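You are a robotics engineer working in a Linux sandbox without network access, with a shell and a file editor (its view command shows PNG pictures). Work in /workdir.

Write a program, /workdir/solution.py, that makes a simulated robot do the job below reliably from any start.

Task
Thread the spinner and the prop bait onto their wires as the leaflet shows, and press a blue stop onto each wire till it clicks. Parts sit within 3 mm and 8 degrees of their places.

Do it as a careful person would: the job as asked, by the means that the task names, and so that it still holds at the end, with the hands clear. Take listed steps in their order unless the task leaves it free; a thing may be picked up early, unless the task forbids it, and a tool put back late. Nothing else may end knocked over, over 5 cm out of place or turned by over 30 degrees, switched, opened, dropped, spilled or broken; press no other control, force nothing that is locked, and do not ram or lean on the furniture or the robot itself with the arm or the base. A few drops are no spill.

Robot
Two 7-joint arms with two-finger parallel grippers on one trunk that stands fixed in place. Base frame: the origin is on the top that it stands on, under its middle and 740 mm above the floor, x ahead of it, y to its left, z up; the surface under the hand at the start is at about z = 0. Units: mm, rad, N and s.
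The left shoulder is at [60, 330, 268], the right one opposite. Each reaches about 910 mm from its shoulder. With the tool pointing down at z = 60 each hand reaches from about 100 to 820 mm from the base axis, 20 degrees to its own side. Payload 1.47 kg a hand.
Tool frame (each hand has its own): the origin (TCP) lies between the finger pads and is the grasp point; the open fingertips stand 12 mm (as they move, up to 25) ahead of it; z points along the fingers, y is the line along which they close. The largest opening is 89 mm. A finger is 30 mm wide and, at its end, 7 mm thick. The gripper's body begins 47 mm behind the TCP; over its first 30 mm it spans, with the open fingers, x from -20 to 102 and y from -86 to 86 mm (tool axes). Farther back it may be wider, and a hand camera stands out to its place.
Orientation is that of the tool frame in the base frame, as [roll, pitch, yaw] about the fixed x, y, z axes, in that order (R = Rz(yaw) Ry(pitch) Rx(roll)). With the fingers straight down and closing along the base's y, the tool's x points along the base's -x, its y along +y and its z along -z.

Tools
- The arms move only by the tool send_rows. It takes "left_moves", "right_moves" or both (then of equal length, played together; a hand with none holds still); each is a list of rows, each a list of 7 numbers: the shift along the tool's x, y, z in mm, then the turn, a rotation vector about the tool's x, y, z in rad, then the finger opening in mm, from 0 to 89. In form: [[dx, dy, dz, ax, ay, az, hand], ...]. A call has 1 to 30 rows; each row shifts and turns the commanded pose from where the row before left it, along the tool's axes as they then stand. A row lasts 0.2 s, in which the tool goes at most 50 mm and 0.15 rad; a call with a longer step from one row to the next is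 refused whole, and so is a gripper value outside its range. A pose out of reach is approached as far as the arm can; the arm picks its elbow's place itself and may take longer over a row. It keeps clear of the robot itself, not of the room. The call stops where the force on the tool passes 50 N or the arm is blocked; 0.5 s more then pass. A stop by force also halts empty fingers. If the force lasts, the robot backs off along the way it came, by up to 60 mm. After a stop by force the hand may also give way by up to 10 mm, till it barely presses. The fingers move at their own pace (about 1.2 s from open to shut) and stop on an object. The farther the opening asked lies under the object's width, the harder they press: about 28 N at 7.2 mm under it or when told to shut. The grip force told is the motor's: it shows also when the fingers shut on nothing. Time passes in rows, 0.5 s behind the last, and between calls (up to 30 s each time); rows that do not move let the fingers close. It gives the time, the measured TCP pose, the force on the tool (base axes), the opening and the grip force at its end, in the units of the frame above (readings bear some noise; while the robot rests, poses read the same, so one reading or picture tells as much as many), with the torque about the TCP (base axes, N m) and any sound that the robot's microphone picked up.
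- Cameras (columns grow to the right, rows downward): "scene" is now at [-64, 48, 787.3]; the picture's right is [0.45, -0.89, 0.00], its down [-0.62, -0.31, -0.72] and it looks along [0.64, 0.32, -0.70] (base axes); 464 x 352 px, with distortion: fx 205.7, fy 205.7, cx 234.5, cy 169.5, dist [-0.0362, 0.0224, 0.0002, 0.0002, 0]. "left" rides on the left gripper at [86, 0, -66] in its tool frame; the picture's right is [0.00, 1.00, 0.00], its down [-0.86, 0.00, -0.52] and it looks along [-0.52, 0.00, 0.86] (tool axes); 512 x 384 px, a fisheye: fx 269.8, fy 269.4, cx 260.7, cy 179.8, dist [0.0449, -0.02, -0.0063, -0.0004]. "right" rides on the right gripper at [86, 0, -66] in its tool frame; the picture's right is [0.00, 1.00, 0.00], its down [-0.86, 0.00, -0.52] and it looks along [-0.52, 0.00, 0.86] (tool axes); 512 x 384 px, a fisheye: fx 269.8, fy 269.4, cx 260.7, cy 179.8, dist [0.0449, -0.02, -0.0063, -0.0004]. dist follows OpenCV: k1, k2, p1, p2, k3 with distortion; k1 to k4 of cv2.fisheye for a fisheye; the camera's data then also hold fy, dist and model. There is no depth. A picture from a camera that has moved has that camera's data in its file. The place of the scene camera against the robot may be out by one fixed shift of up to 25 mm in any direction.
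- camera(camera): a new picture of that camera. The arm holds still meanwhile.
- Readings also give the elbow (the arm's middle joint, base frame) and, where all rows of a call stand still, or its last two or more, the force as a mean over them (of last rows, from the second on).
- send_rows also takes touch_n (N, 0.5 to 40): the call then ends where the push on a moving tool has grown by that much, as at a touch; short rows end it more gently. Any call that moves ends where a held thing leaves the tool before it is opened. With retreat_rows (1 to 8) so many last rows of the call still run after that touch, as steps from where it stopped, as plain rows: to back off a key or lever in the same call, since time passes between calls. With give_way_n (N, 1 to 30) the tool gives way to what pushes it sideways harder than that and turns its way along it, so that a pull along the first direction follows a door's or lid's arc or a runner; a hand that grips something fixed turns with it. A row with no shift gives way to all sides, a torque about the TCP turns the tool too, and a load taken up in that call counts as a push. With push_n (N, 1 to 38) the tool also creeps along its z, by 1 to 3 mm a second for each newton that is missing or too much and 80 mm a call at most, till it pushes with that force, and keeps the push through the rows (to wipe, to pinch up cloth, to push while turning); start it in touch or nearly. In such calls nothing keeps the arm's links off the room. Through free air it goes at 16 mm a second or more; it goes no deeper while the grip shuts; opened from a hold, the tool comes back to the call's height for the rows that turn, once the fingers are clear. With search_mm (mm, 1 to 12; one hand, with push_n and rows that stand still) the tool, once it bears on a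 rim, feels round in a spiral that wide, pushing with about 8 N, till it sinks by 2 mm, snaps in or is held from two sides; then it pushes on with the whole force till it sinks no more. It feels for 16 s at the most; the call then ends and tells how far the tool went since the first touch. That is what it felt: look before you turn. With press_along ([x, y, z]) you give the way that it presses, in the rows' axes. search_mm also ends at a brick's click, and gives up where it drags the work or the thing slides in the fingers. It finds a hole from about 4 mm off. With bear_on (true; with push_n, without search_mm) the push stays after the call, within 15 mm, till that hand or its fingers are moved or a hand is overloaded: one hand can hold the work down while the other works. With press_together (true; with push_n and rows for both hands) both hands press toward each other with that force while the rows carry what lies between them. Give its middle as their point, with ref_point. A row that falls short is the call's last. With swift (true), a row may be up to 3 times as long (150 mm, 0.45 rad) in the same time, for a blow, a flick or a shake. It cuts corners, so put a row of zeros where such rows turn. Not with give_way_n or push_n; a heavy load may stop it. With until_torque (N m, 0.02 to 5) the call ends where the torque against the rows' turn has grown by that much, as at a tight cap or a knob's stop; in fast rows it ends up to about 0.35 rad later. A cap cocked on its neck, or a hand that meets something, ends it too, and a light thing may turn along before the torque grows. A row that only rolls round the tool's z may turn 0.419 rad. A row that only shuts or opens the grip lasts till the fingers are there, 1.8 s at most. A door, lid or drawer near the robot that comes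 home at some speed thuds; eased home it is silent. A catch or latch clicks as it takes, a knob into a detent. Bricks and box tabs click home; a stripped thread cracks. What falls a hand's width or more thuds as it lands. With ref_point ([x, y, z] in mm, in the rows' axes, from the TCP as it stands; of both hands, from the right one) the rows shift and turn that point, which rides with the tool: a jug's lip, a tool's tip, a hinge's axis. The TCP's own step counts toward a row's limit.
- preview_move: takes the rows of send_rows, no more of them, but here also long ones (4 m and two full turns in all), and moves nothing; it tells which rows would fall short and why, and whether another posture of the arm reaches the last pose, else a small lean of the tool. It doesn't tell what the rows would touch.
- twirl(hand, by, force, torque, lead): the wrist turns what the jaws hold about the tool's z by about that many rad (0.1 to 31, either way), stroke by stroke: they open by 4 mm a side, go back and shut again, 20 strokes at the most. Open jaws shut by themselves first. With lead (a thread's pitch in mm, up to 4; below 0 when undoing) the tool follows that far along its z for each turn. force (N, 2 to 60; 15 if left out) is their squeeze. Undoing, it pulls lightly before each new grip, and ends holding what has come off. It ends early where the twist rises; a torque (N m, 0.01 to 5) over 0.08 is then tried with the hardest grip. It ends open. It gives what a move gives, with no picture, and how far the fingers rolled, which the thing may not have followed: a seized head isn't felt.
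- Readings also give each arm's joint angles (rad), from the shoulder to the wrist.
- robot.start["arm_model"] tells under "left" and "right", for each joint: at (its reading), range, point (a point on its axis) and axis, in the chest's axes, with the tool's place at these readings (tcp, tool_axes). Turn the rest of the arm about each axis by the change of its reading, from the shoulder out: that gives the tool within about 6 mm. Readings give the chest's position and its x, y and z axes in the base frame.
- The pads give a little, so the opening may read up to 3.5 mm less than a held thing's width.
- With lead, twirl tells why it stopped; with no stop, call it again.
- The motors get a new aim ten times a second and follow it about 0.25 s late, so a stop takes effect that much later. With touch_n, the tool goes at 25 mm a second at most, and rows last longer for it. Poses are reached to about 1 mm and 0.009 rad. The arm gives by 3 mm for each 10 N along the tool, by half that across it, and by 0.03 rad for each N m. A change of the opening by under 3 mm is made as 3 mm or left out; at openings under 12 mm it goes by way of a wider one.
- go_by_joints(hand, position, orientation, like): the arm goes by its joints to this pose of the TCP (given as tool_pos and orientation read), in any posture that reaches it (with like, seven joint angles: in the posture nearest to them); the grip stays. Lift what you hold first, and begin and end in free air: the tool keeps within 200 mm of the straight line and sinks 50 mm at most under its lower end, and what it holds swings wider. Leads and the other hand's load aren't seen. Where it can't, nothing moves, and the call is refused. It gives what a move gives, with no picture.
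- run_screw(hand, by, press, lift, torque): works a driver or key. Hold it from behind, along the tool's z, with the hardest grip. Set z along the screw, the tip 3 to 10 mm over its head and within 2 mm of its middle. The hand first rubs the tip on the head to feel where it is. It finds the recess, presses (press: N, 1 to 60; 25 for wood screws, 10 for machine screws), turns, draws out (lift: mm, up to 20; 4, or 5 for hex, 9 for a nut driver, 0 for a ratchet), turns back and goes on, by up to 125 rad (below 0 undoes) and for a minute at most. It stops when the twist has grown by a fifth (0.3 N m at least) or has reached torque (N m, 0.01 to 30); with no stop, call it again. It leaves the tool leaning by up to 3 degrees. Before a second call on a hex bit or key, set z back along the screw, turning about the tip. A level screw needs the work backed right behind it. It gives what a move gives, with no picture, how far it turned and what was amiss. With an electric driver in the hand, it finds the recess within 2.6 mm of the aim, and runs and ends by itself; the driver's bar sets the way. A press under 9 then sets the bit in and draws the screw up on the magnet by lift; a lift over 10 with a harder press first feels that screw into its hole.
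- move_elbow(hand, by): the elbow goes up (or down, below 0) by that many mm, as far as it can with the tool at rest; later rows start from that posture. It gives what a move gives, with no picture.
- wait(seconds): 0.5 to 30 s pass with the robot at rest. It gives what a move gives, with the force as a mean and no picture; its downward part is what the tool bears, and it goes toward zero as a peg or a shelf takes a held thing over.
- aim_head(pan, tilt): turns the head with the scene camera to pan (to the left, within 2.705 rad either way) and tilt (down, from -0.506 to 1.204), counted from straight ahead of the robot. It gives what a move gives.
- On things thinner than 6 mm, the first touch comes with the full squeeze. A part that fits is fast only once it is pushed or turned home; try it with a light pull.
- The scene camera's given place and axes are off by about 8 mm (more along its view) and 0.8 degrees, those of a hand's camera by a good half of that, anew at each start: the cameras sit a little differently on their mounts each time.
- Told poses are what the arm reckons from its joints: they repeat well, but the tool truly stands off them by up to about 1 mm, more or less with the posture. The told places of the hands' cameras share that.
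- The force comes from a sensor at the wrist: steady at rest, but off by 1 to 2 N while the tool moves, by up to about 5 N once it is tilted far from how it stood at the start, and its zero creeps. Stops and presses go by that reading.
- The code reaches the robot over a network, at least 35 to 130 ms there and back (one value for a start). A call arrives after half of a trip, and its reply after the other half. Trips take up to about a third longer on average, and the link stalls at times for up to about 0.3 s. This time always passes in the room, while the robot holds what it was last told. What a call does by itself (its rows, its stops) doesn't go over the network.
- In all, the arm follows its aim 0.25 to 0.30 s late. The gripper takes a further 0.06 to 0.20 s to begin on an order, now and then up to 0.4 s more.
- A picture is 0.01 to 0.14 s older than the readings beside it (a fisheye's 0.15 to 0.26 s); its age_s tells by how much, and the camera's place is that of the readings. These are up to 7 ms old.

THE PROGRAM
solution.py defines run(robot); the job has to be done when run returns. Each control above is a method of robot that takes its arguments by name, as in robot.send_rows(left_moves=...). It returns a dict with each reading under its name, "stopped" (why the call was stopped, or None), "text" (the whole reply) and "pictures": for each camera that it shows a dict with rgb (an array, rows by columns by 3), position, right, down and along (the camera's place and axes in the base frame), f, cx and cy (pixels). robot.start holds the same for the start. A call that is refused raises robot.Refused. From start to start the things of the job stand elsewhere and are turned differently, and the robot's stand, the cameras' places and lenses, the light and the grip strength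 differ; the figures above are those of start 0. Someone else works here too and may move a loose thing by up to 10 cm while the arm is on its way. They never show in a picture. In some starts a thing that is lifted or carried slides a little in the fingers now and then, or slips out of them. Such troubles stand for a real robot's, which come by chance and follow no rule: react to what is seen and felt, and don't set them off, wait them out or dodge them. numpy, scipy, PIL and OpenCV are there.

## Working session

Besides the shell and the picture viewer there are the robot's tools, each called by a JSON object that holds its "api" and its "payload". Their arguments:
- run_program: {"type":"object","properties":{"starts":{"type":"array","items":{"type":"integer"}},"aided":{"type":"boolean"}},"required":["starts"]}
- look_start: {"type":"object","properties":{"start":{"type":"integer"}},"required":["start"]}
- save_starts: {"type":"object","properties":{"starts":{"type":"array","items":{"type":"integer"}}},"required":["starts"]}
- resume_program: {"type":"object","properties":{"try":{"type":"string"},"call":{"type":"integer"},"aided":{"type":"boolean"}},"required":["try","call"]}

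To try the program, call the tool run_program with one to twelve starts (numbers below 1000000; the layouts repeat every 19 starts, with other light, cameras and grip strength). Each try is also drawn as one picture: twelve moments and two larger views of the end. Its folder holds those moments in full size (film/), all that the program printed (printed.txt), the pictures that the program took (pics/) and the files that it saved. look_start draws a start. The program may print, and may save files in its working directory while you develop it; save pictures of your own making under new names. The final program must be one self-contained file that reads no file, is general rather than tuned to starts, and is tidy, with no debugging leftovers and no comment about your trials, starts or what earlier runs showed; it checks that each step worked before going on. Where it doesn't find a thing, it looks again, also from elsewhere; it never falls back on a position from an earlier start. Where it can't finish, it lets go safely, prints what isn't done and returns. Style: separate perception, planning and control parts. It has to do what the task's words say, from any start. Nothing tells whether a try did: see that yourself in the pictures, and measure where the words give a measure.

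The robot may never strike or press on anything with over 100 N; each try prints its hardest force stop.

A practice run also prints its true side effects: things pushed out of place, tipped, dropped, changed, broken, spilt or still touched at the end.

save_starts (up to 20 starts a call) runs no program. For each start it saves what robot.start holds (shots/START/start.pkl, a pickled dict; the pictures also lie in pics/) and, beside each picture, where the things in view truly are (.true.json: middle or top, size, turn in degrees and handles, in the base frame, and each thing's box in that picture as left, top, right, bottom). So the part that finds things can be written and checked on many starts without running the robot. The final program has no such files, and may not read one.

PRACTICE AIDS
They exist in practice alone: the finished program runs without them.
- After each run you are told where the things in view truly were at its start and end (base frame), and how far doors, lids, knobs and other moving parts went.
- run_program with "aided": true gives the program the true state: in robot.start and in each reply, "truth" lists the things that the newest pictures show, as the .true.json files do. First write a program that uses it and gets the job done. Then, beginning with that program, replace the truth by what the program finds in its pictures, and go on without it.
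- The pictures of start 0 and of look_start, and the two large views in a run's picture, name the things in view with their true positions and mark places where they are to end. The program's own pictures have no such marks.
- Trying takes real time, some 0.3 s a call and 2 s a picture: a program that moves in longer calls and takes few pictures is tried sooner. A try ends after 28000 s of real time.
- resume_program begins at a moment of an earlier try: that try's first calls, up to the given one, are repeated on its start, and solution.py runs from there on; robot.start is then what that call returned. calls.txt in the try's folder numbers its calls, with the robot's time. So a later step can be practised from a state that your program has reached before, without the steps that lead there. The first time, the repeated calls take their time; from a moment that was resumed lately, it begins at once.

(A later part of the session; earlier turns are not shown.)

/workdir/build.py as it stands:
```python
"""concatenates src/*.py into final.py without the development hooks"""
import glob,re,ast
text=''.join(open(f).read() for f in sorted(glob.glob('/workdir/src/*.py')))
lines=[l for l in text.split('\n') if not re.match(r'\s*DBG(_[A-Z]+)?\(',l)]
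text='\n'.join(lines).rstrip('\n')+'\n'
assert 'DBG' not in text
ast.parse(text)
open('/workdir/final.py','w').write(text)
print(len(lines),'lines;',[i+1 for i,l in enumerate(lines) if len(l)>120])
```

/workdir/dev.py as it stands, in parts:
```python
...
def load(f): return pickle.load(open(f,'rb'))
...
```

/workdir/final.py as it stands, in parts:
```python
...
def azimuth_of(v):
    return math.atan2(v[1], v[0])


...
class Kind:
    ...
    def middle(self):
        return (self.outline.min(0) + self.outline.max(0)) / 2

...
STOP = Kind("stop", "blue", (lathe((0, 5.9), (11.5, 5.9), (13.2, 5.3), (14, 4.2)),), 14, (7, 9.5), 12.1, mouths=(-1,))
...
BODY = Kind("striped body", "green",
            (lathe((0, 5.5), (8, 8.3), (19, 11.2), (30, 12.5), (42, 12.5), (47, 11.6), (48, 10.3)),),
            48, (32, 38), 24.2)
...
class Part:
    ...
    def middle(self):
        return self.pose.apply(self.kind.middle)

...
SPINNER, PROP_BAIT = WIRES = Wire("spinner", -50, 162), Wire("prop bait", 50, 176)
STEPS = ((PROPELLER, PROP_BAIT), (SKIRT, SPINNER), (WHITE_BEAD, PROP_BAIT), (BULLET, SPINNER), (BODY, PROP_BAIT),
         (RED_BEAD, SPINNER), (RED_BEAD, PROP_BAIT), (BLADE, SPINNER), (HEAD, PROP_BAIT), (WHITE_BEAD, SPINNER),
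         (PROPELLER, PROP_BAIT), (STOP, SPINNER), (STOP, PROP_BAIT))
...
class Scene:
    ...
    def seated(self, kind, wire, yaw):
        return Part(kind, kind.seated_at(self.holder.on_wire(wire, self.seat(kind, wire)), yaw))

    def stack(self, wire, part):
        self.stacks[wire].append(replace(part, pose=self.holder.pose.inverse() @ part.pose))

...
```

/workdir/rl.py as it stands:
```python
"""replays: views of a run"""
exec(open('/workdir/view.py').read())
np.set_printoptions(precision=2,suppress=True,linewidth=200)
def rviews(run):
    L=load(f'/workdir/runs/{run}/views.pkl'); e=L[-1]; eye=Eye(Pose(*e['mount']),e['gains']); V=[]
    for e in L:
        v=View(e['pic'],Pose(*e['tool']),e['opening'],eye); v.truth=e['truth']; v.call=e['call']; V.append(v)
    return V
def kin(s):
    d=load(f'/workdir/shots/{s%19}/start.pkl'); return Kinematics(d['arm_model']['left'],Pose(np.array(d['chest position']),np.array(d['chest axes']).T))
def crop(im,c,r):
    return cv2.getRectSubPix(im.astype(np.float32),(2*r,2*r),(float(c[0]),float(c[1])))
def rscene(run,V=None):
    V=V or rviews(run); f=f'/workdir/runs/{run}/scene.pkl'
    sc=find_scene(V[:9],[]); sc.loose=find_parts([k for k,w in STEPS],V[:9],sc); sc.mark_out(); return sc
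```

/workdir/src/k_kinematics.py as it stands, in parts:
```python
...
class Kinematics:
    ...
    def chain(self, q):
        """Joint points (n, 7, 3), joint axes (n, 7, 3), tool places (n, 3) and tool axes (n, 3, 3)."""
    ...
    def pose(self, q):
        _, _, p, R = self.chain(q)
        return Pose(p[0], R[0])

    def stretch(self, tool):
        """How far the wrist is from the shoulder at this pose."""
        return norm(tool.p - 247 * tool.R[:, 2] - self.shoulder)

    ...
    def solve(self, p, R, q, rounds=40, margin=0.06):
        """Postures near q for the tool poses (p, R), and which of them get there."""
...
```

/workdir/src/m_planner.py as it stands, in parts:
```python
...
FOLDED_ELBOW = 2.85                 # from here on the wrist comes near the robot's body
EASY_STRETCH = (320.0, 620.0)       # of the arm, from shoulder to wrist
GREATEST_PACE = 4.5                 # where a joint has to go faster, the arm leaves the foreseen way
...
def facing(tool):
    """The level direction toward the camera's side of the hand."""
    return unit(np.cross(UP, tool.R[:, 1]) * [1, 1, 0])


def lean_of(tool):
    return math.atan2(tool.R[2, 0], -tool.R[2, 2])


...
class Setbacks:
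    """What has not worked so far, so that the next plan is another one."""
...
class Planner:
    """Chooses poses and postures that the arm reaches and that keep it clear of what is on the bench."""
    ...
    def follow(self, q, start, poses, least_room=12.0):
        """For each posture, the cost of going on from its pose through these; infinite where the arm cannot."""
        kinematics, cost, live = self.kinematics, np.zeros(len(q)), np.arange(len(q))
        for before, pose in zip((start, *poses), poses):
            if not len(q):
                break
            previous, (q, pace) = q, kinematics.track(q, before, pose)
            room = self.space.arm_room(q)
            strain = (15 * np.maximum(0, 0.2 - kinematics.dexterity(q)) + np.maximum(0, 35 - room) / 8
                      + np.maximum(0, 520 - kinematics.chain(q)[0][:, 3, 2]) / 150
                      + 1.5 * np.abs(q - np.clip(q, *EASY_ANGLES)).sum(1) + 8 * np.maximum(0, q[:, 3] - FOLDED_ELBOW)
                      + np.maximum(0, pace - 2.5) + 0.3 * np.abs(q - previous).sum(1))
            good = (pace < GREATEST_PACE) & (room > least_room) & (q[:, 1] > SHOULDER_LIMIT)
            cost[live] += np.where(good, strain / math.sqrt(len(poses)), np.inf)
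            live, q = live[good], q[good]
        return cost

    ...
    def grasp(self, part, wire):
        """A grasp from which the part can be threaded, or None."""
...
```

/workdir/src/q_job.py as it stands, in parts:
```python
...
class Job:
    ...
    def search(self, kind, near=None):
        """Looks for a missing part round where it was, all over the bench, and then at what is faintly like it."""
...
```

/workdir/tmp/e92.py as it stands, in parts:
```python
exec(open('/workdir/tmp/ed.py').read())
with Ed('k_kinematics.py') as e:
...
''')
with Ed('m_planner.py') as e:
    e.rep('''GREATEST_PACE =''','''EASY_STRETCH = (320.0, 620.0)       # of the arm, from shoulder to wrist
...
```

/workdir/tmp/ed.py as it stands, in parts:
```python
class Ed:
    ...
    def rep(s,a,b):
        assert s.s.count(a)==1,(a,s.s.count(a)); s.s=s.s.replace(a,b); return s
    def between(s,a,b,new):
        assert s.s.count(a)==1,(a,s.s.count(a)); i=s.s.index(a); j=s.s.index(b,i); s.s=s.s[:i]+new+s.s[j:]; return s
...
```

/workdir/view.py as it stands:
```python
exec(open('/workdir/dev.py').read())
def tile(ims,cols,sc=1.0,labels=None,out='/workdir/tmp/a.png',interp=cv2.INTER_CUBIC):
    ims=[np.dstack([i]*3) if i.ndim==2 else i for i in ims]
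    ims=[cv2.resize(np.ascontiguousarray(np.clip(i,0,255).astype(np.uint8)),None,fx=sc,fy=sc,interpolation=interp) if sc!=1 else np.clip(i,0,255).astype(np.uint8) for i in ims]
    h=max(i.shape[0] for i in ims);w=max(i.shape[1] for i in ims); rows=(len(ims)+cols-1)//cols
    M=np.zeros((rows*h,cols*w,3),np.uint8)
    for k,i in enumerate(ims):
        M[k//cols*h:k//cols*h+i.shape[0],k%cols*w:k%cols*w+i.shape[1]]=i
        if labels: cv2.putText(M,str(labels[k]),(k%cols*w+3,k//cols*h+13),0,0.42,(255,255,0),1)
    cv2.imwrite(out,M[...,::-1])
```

```bash
cd /workdir; cat > tmp/t91.py <<'EOF'
exec(open('/workdir/rl.py').read())
import re
K=kin(111); ok=[]; 
for f in sorted(glob.glob('/workdir/runs/*/calls.pkl')):
    try: C=load(f)
    except Exception: continue
    for i,(n,k,r) in enumerate(C):
        if 'left_joint angles' not in r: continue
        q=np.array(r['left_joint angles']); t=r.get('text','')
        m=re.search(r'left hand out of reach[^\n]*',t)
        if m and 'body' in m.group(0):
            p=K.pose(q); print(f.split('/')[3],i,q,round(K.stretch(p)),p.p.round(),round(math.degrees(lean_of(p))),m.group(0)[-45:])
        elif q[3]>2.75 and not m: ok.append((f.split('/')[3],i,q))
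print(len(ok)); seen=set()
for run,i,q in sorted(ok,key=lambda x:-x[2][3]):
    if (run,i//60) in seen: continue
    seen.add((run,i//60)); p=K.pose(q); print('ok',run,i,q,round(K.stretch(p)),p.p.round(),round(math.degrees(lean_of(p))))
    if len(seen)>34: break
EOF
python tmp/t91.py 2>&1 | cut -c1-190 | head -90
```

```text
021_start0 746 [-0.44 -1.22  0.76  2.86 -2.74 -0.66 -2.71] 159 [286. 312. 193.] 46 he robot's body; short by 5.0 mm and 0.0 rad)
021_start12 188 [-0.49 -1.18  0.85  2.86 -2.62 -0.59 -2.77] 161 [302. 299. 175.] 46 he robot's body; short by 7.0 mm and 0.0 rad)
022_start12 458 [-0.69 -0.89  1.19  2.81 -2.56 -0.26 -2.64] 176 [345. 292. 112.] 46 e robot's body; short by 26.0 mm and 0.0 rad)
022_start13 351 [ 0.64  0.12  0.18  3.05  1.35 -0.83  0.03] 176 [363. 333.  90.] 46 he robot's body; short by 3.0 mm and 0.0 rad)
023_start12 180 [-0.69 -0.88  1.2   2.81 -2.58 -0.26 -2.63] 177 [346. 292. 111.] 46 he robot's body; short by 3.0 mm and 0.0 rad)
023_start2 594 [ 0.57 -0.83 -0.86  3.    2.72 -0.13  2.75] 118 [320. 299. 108.] 46 e robot's body; short by 17.0 mm and 0.0 rad)
023_start3 195 [-0.56 -0.89  1.17  2.82 -2.57 -0.27 -2.65] 175 [338. 261. 115.] 46 e robot's body; short by 26.0 mm and 0.0 rad)
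030_start32 191 [ 0.67  0.14  0.15  3.05  1.32 -0.83  0.06] 176 [363. 334.  89.] 46 he robot's body; short by 4.0 mm and 0.0 rad)
030_start35 453 [ 1.04 -0.86 -0.88  3.    2.71 -0.16  2.72] 117 [274. 186. 110.] 46 e robot's body; short by 28.0 mm and 0.0 rad)
031_start31 249 [-0.69 -0.9   1.18  2.82 -2.5  -0.27 -2.72] 177 [345. 290. 111.] 46 e robot's body; short by 26.0 mm and 0.0 rad)
039_start41 276 [-0.58 -0.89  1.18  2.83 -2.51 -0.26 -2.71] 176 [339. 260. 110.] 46 e robot's body; short by 26.0 mm and 0.0 rad)
040_start60 699 [ 1.17 -0.78 -0.69  2.64  2.64 -1.19  0.44] 243 [230. 332. 195.] 0 e robot's body; short by 12.0 mm and 0.0 rad)
051_start111 573 [-1.1  -0.76  1.38  2.83 -2.47 -0.07 -2.68] 180 [353. 374.  70.] 46 e robot's body; short by 20.0 mm and 0.0 rad)
053_start111 0 [-1.1  -0.76  1.38  2.83 -2.48 -0.08 -2.67] 181 [353. 373.  71.] 46 e robot's body; short by 28.0 mm and 0.0 rad)
053_start111 6 [-1.11 -0.76  1.4   2.82 -2.52 -0.07 -2.63] 180 [354. 374.  71.] 46 e robot's body; short by 20.0 mm and 0.0 rad)
3481
ok 042_start30 588 [ 0.11  0.21 -0.02  3.07  0.06 -0.94  0.02] 195 [430. 311.  76.] 46
ok 040_start56 547 [-0.29  0.15 -0.72  3.07 -1.69 -0.89 -0.07] 153 [309. 309.  91.] 46
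ok 030_start29 626 [ 0.17  0.2  -0.24  3.07 -0.35 -0.93  0.01] 195 [425. 282.  79.] 46
ok 022_start12 234 [ 1.28 -0.81 -0.61  3.06 -0.9   0.89 -1.4 ] 219 [252. 186.  90.] -15
ok 022_start7 1255 [-0.4   0.2   0.25  3.06 -0.26 -0.9  -0.1 ] 200 [434. 316.  79.] 46
ok 023_start5 348 [-0.64 -0.46  0.39  3.06  1.27  1.04 -2.52] 209 [301. 259.  80.] 46
ok 022_start12 142 [ 0.11 -0.49  0.34  3.05  2.22  0.41 -2.36] 152 [347. 211.  92.] 46
ok 030_start30 392 [ 0.02 -0.46 -0.35  3.05 -2.26  0.43  2.42] 151 [356. 419.  85.] 46
ok 039_start51 193 [-0.56  0.28 -0.26  3.05 -1.19 -0.93 -0.2 ] 178 [363. 341.  68.] 46
ok 042_start25 658 [-0.05 -0.64  0.1   3.05 -0.14 -0.14  0.2 ] 234 [448. 305. 226.] 49
ok 030_start32 427 [-0.05  0.19 -0.02  3.05 -0.01 -0.91  0.01] 203 [439. 357.  80.] 46
ok 021_start12 114 [ 0.15 -0.48  0.28  3.05  2.22  0.4  -2.39] 152 [347. 210.  91.] 46
ok 022_start7 1033 [-0.65  0.2   0.26  3.05 -0.26 -0.89 -0.1 ] 203 [428. 408.  80.] 46
ok 030_start32 192 [ 0.67  0.13  0.15  3.05  1.33 -0.83  0.05] 176 [363. 334.  89.] 46
ok 022_start13 350 [ 0.64  0.12  0.18  3.05  1.35 -0.83  0.03] 176 [363. 333.  90.] 46
ok 022_start8 1247 [-0.08 -0.4   0.26  3.05  1.74  0.68 -2.41] 190 [335. 206.  79.] 46
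ok 023_start9 110 [ 0.2   0.12 -0.01  3.04  0.   -0.82 -0.  ] 210 [440. 257.  92.] 46
ok 030_start27 506 [-0.03 -0.4   0.21  3.04  1.73  0.67 -2.43] 191 [335. 206.  80.] 46
ok 030_start5 124 [-0.38  0.02  0.04  3.04 -0.   -0.72 -0.  ] 217 [433. 460. 108.] 46
ok 023_start12 101 [ 0.59 -0.46 -0.11  3.03 -2.27  0.34  2.49] 152 [333. 181.  92.] 46
ok 022_start16 1087 [-0.19 -0.71 -0.07  3.03 -0.2   0.02  0.14] 244 [434. 406. 229.] 46
ok 022_start17 1248 [ 0.15  0.19 -0.01  3.03 -0.01 -0.89  0.  ] 210 [443. 273.  81.] 46
ok 023_start5 458 [ 0.27 -0.72  0.14  3.03  0.36  0.03 -0.24] 242 [423. 216. 229.] 46
ok 030_start5 84 [-0.2  -0.7  -0.02  3.03 -0.04  0.01  0.02] 245 [435. 410. 229.] 46
ok 022_start10 273 [-0.05 -0.72 -0.14  3.03 -0.36  0.03  0.24] 243 [439. 362. 230.] 46
ok 039_start47 313 [ 0.53 -0.54 -0.16  3.03 -0.14  0.65 -2.05] 246 [281. 236.  73.] 0
ok 022_start16 884 [-0.2  -0.69 -0.07  3.03 -0.2   0.    0.14] 245 [436. 409. 229.] 46
ok 023_start15 537 [ 0.03  0.2  -0.05  3.03 -0.02 -0.88  0.01] 212 [449. 336.  81.] 46
ok 031_start28 291 [ 0.52 -0.54 -0.16  3.03 -0.13  0.65 -2.05] 246 [281. 235.  74.] 0
ok 030_start37 152 [-0.09  0.27  0.08  3.02  0.56 -0.94  0.08] 203 [403. 462.  70.] 46
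ok 030_start19 575 [-0.14 -0.68  0.01  3.02  0.01 -0.   -0.01] 247 [443. 384. 230.] 46
ok 039_start42 298 [ 0.46 -0.51 -0.36  3.02 -0.29  0.62 -2.68] 246 [298. 283.  66.] 0
ok 021_start1 553 [ 0.12  0.21 -0.01  3.02 -0.01 -0.89  0.  ] 213 [447. 284.  80.] 46
ok 030_start19 682 [ 0.03  0.2  -0.06  3.02 -0.01 -0.88  0.02] 213 [450. 342.  80.] 46
ok 040_start55 257 [ 0.71  0.04  0.25  3.02  1.74 -0.82 -0.11] 164 [327. 345. 106.] 46
```

```bash
cd /workdir; cat > tmp/e93.py <<'EOF'
exec(open('/workdir/tmp/ed.py').read())
with Ed('m_planner.py') as e:
    e.rep('''            strain = (15 *''','''            cramped = np.maximum(0, q[:, 3] - CRAMPED_ANGLES[0]) * np.maximum(0, np.abs(q[:, 4]) - CRAMPED_ANGLES[1])
            strain = (60 * cramped + 15 *''')
    e.rep('''EASY_STRETCH =''','''CRAMPED_ANGLES = (2.6, 2.2)         # with the elbow folded and the forearm rolled beyond these, it meets the body
EASY_STRETCH =''')
EOF
cat > tmp/t92.py <<'EOF'
exec(open('/workdir/rl.py').read())
for run,s,kind,wire,n in (('051_start111',111,STOP,PROP_BAIT,12),('039_start41',41,BODY,PROP_BAIT,4),('042_start31',31,BODY,PROP_BAIT,4)):
    V=rviews(run); sc=rscene(run,V); K=kin(s)
    for k,w in STEPS[:n]: sc.stack(w,sc.seated(k,w,sc.holder.yaw))
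    part=min([p for p in sc.loose if p.kind is kind],key=lambda p:p.middle[0])
    if n==12: sc.loose=[part]
    for q in ([-0.2,-0.2,0.1,2.3,0.3,0.6,-0.3],[-0.7,0.3,-0.1,1.8,-2.2,-1.1,1.3],[-0.2,0.1,0,2.0,-2.8,-0.9,-2.8]):
        P=Planner(K,sc,np.array(q),Setbacks(),part); t=time.time(); g=P.grasp(part,wire)
        print(run,part.middle,g and (round(math.degrees(azimuth_of(facing(g.tool)))),round(math.degrees(lean_of(g.tool))),K.solve(g.hover.p,g.hover.R,g.posture)[0][0]),round(time.time()-t,1))
EOF
python tmp/t92.py; python tmp/e93.py; python tmp/t92.py; python build.py
```

```text
051_start111 [346.06 392.93   7.  ] (42, 46, array([-1.05, -0.69,  1.26,  2.92, -2.36,  0.02, -2.9 ])) 2.5
051_start111 [346.06 392.93   7.  ] (-18, 46, array([-0.09,  0.51, -0.87,  3.06, -1.19, -1.25, -0.12])) 2.7
051_start111 [346.06 392.93   7.  ] (42, 46, array([-1.09, -0.73,  1.37,  2.88, -2.55, -0.01, -2.61])) 2.7
039_start41 [337.14 285.86  36.  ] (-39, 46, array([ 0.84, -0.88, -1.06,  2.93,  2.42, -0.2 ,  2.9 ])) 4.3
039_start41 [337.14 285.86  36.  ] (21, 46, array([-0.53, -0.88,  1.06,  2.93, -2.43, -0.2 , -2.9 ])) 4.4
039_start41 [337.14 285.86  36.  ] (21, 46, array([-0.53, -0.84,  1.14,  2.89, -2.63, -0.19, -2.61])) 4.4
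042_start31 [338.95 318.63  36.  ] (28, 46, array([-0.64, -0.89,  1.05,  2.93, -2.42, -0.2 , -2.89])) 3.4
042_start31 [338.95 318.63  36.  ] (28, 46, array([-0.64, -0.89,  1.05,  2.93, -2.42, -0.2 , -2.89])) 3.2
042_start31 [338.95 318.63  36.  ] (28, 46, array([-0.64, -0.85,  1.14,  2.9 , -2.63, -0.19, -2.61])) 3.1
051_start111 [346.06 392.93   7.  ] (42, 46, array([-0.35,  0.51,  0.87,  3.06,  1.19, -1.25,  0.12])) 2.3
051_start111 [346.06 392.93   7.  ] (-18, 46, array([-0.09,  0.51, -0.87,  3.06, -1.19, -1.25, -0.12])) 2.4
051_start111 [346.06 392.93   7.  ] (-18, 46, array([-0.09,  0.51, -0.87,  3.06, -1.19, -1.25, -0.12])) 2.3
039_start41 [337.14 285.86  36.  ] (-39, 46, array([ 0.84, -0.89, -1.06,  2.93,  2.42, -0.21,  2.89])) 3.8
039_start41 [337.14 285.86  36.  ] (21, 46, array([-0.52, -0.89,  1.06,  2.93, -2.42, -0.21, -2.89])) 3.7
039_start41 [337.14 285.86  36.  ] (-39, 46, array([ 0.84, -0.89, -1.06,  2.93,  2.42, -0.21,  2.89])) 3.3
042_start31 [338.95 318.63  36.  ] (28, 46, array([-0.63, -0.9 ,  1.06,  2.94, -2.41, -0.21, -2.89])) 3.1
042_start31 [338.95 318.63  36.  ] (28, 46, array([-0.63, -0.9 ,  1.06,  2.94, -2.41, -0.21, -2.89])) 3.0
042_start31 [338.95 318.63  36.  ] (28, 46, array([-0.63, -0.9 ,  1.06,  2.94, -2.41, -0.21, -2.89])) 3.0
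3061 lines; []
```

```bash
cd /workdir; cat > tmp/t93.py <<'EOF'
exec(open('/workdir/rl.py').read())
import re
K=kin(111); ok=[]; 
for f in sorted(glob.glob('/workdir/runs/*/calls.pkl')):
    try: C=load(f)
    except Exception: continue
    for i,(n,k,r) in enumerate(C):
        if 'left_joint angles' not in r: continue
        q=np.array(r['left_joint angles']); t=r.get('text','')
        m=re.search(r'left hand out of reach[^\n]*',t)
        c=max(0,q[3]-2.6)*max(0,abs(q[4])-2.2)
        if c>0.03 and not m: ok.append((f.split('/')[3],i,q,c))
print(len(ok)); seen=set()
for run,i,q,c in sorted(ok,key=lambda x:-x[3]):
    if (run,i//60) in seen: continue
    seen.add((run,i//60)); p=K.pose(q); pts=K.chain(q)[0][0]; print('ok',run,i,q,round(c,3),round(K.stretch(p)),p.p.round(),round(math.degrees(lean_of(p))))
    if len(seen)>40: break
EOF
python tmp/t93.py 2>&1 | cut -c1-190 | head -90; grep -n -A28 "===== striped body" runs/039_start41/dbg.txt | cut -c1-170
```

```text
920
ok 030_start36 399 [-0.9  -0.35  0.94  2.98  2.97  0.42 -2.66] 0.29 144 [371. 385.  56.] 46
ok 030_start36 277 [-0.67 -0.49  0.76  2.98  2.8   0.27 -2.44] 0.231 136 [369. 385.  88.] 46
ok 030_start36 342 [-0.67 -0.49  0.76  2.98  2.81  0.27 -2.44] 0.231 137 [369. 384.  88.] 46
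ok 030_start36 205 [-0.68 -0.5   0.78  2.98  2.79  0.27 -2.42] 0.228 137 [369. 385.  88.] 46
ok 031_start36 176 [-0.67 -0.51  0.77  2.99  2.79  0.27 -2.4 ] 0.227 136 [369. 386.  91.] 46
ok 030_start36 177 [-0.67 -0.51  0.78  2.98  2.79  0.26 -2.4 ] 0.224 136 [368. 386.  90.] 46
ok 031_start22 186 [-0.5  -0.79  0.46  2.9   2.85  0.43  0.46] 0.196 167 [456. 384. 270.] -78
ok 031_start35 546 [-0.46 -0.88  0.26  2.91  2.73  0.45  1.38] 0.165 170 [446. 416. 320.] -82
ok 040_start60 196 [-0.35 -0.74  0.27  2.88  2.74  0.37  0.51] 0.15 174 [454. 384. 270.] -75
ok 051_start111 567 [ 0.08 -0.83 -0.12  2.89 -2.68  0.46 -1.32] 0.14 177 [460. 354. 320.] -82
ok 021_start0 750 [-0.59 -0.95  0.8   2.85 -2.75 -0.39 -2.77] 0.134 158 [334. 339. 168.] 46
ok 039_start42 336 [ 0.5  -0.94 -1.01  2.9   2.62 -0.3   2.68] 0.128 148 [323. 361. 125.] 46
ok 039_start50 106 [ 0.14 -0.3   0.53  2.86  2.65  0.31 -2.6 ] 0.119 178 [356. 137.  93.] 46
ok 031_start31 104 [-0.65 -0.66  1.4   2.86  2.66  0.3  -1.88] 0.119 178 [395. 220.  91.] 46
ok 042_start31 105 [ 0.15 -0.3   0.52  2.86  2.65  0.31 -2.6 ] 0.118 178 [355. 136.  92.] 46
ok 039_start50 191 [ 0.7  -0.87 -1.08  2.9   2.58 -0.21  2.7 ] 0.116 151 [334. 322. 108.] 46
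ok 030_start32 567 [-0.41 -0.44  0.79  2.95  2.53  0.38 -2.33] 0.116 162 [390. 264.  92.] 46
ok 021_start6 673 [ 1.07 -0.83 -1.31  2.97  2.51 -0.09  2.56] 0.114 137 [292. 235.  65.] 46
ok 030_start23 578 [-0.76 -0.34  0.81  2.83 -2.7  -0.6  -1.59] 0.114 168 [216. 288.  66.] 0
ok 039_start46 551 [-0.37 -0.    0.81  2.85  2.63  0.54 -2.94] 0.11 195 [362. 156.  30.] 46
ok 039_start51 540 [-0.71 -0.09  0.72  2.88  2.58  0.53 -2.82] 0.108 188 [405. 309.  42.] 46
ok 030_start35 463 [ 1.28 -0.74 -1.34  2.91  2.55 -0.02  2.6 ] 0.107 156 [308. 208.  65.] 46
ok 022_start13 1193 [ 0.9  -0.09 -0.79  2.88 -2.58  0.53  2.83] 0.106 190 [407. 306.  42.] 46
ok 023_start2 602 [ 0.78 -0.77 -1.28  2.89  2.55 -0.07  2.64] 0.103 159 [341. 338.  76.] 46
ok 021_start12 192 [-0.66 -0.88  0.9   2.83 -2.62 -0.29 -2.85] 0.098 167 [351. 325. 147.] 46
ok 051_start111 440 [ 1.26 -0.75 -1.3   2.91  2.51 -0.04  2.66] 0.097 157 [309. 209.  69.] 46
ok 042_start21 842 [ 0.78 -0.77 -1.26  2.9   2.52 -0.07  2.68] 0.095 159 [341. 338.  77.] 46
ok 023_start2 599 [ 0.83 -0.74 -1.34  2.89  2.52 -0.02  2.64] 0.095 161 [342. 338.  66.] 46
ok 030_start35 641 [ 0.64 -0.73 -1.35  2.88  2.53 -0.02  2.63] 0.095 163 [337. 394.  66.] 46
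ok 042_start30 541 [-0.58  0.03  0.16  2.81  2.65  0.53 -2.95] 0.095 206 [399. 452.  30.] 46
ok 041_start16 339 [ 1.28 -0.74 -1.33  2.91  2.5  -0.02  2.67] 0.093 157 [310. 209.  65.] 46
ok 039_start49 613 [-0.58  0.03  0.16  2.81  2.64  0.53 -2.95] 0.093 207 [400. 453.  30.] 46
ok 040_start53 475 [ 0.57 -0.85 -0.3   2.94 -2.48  0.67  2.77] 0.093 185 [457. 252. 320.] 86
ok 040_start54 780 [ 1.29 -0.74 -1.32  2.91  2.49 -0.02  2.68] 0.091 158 [309. 208.  64.] 46
ok 040_start62 276 [ 1.33 -0.72 -1.35  2.89  2.52 -0.    2.66] 0.091 164 [317. 205.  65.] 46
ok 030_start30 415 [-0.24  0.03 -0.02  2.81 -2.64  0.52  2.94] 0.09 208 [403. 450.  30.] 46
ok 022_start11 672 [-0.25  0.03 -0.01  2.81 -2.62  0.53  2.93] 0.089 207 [402. 449.  31.] 46
ok 031_start33 597 [ 1.07 -0.64 -1.48  2.83 -2.58  0.48  1.99] 0.088 200 [435. 364.  79.] 46
ok 023_start12 108 [ 0.72 -0.02 -0.2   2.81 -2.61  0.49  2.9 ] 0.088 204 [386. 171.  42.] 46
ok 022_start16 1982 [ 0.65 -0.72 -1.35  2.89  2.5  -0.01  2.68] 0.088 164 [338. 394.  65.] 46
ok 022_start16 1976 [ 0.65 -0.72 -1.34  2.89  2.5  -0.01  2.68] 0.088 164 [338. 395.  65.] 46
184:[263] ===== striped body prop bait 412.9
185-[263] grasp [337.1 285.9  36. ] az 21 lean 46 Lt 46 pad [-7.5  0.  17.4] z 32  op 38.2 [-0.6 -1.1  0.8  2.5 -2.7 -0.8 -2.9]
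186-[276] view 52
187-[277] STOPPED None
188-[278] view 53
189-[278] posture drift [-0.05, -0.01, 0.12, -0.1, -0.09, -0.06, 0.19] [40.]
190-[278] again striped body [337.4 285.1  38.2] [0. 0. 1.] 1.09 1
191-[278] settled striped body above 2.2
192-[278] no grasp [337.4 285.1  36. ] [0. 0. 1.]
193-[285] view 54
194-[289] view 55
195-[293] view 56
196-[297] view 57
197-[308] view 58
198-[314] view 59
199-[314] again striped body [338.  285.9  39.3] [ 0. -0.  1.] 0.97 7
200-[314] settled striped body above 3.3
201-[314] grasp [338.  285.9  36. ] az -54 lean 46 Lt 46 pad [-7.5  0.  17.4] z 32  op 38.2 [-0.4 -0.4 -0.4  2.6 -2.4 -1.2  1. ]
202-[324] view 60
203-[326] view 61
204-[326] posture drift [-0.1, -0.01, 0.09, 0.0, -0.01, 0.02, 0.01] [40.]
205-[326] again striped body [338.  285.9  39.1] [ 0. -0.  1.] 0.99 9
206-[326] settled striped body above 3.1
207-[330] closed 24.4 [-0.1  0.   0.3]
208-[331] load [ 0.2  0.1 -0.1]
209-[332] load [-0.3  0.2 -0.4]
210-[333] view 62
211-[333] in hand -0.0 score 274 next 200
212-[333] thread plan -33 -150 66.0 [-0.6  0.2 -0.2  2.  -2.2 -1.1  1.2]
```

```bash
cd /workdir; cat > tmp/e94.py <<'EOF'
exec(open('/workdir/tmp/ed.py').read())
with Ed('m_planner.py') as e:
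    e.between('''            cramped = ''','''15 * np.maximum(0, 0.2''','''            strain = (''')
    e.between('''CRAMPED_ANGLES =''','''EASY_STRETCH =''','')
EOF
python tmp/e94.py; diff tmp/src_before49/m_planner.py src/m_planner.py; python build.py; python tmp/lint.py; rm -f tmp/EXP; cp final.py solution.py; python -c "print([(s,s%19) for s in range(112,124)])"
```

```text
11a12
> EASY_STRETCH = (320.0, 620.0)       # of the arm, from shoulder to wrist
219a221,225
>     def room_at(self, tool, opening, grasp):
>         """The room round the hand, and round its part if it has one."""
>         load = self.space.load_room((tool @ grasp.held).apply(grasp.kind.outline)) if grasp else math.inf
>         return min(load, self.space.hand_room(tool, opening))
> 
222,223c228,250
<         return all(self.space.load_room((tool @ grasp.held).apply(grasp.kind.outline)) > room
<                    and self.space.hand_room(tool, grasp.width) > room for tool in (poses[0], *in_steps(poses, 12, 0.1)))
---
>         return all(self.room_at(tool, grasp.width, grasp) > room for tool in (poses[0], *in_steps(poses, 12, 0.1)))
> 
>     def way_out(self, opening, grasp):
>         """Two poses that lead up from where the arm is folded or stretched, by way of an easier place; or None."""
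>         def strain(tool):
>             stretches = [self.kinematics.stretch(pose) for pose in (tool, raised(tool))]
>             return np.abs(stretches - np.clip(stretches, *EASY_STRETCH)).sum() / 20
> 
>         def appraise(first):
>             way = first, raised(first)
>             q, good = self.kinematics.solve([pose.p for pose in way], first.R, [self.joints] * 2)
>             free = good.all() and self.space.arm_room(q).min() > 5 and all(
>                 self.room_at(tool, opening, grasp) > room for tool in in_steps((self.tool, *way), 8, 0.06))
>             return (0.0, way) if free else None
> 
>         room = min(6.0, max(0.5, self.room_at(self.tool, opening, grasp) - 1))
>         outward, candidates = self.radial(self.tool.p), []
>         for swing, run, tilt in itertools.product(np.arange(8) * math.pi / 4, (0, 40, 90), (-0.35, 0, 0.35)):
>             first = Pose(self.tool.p + run * (heading(outward + swing) + 0.5 * UP),
>                          turn(tilt * heading(outward + math.pi / 2)) @ self.tool.R)
>             if strain(first) < strain(self.tool) - 0.5:
>                 candidates.append((strain(first) + run / 100 + 3 * abs(tilt), first))
>         return cheapest(candidates, appraise)[0]
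3059 lines; []
[(112, 17), (113, 18), (114, 0), (115, 1), (116, 2), (117, 3), (118, 4), (119, 5), (120, 6), (121, 7), (122, 8), (123, 9)]
```

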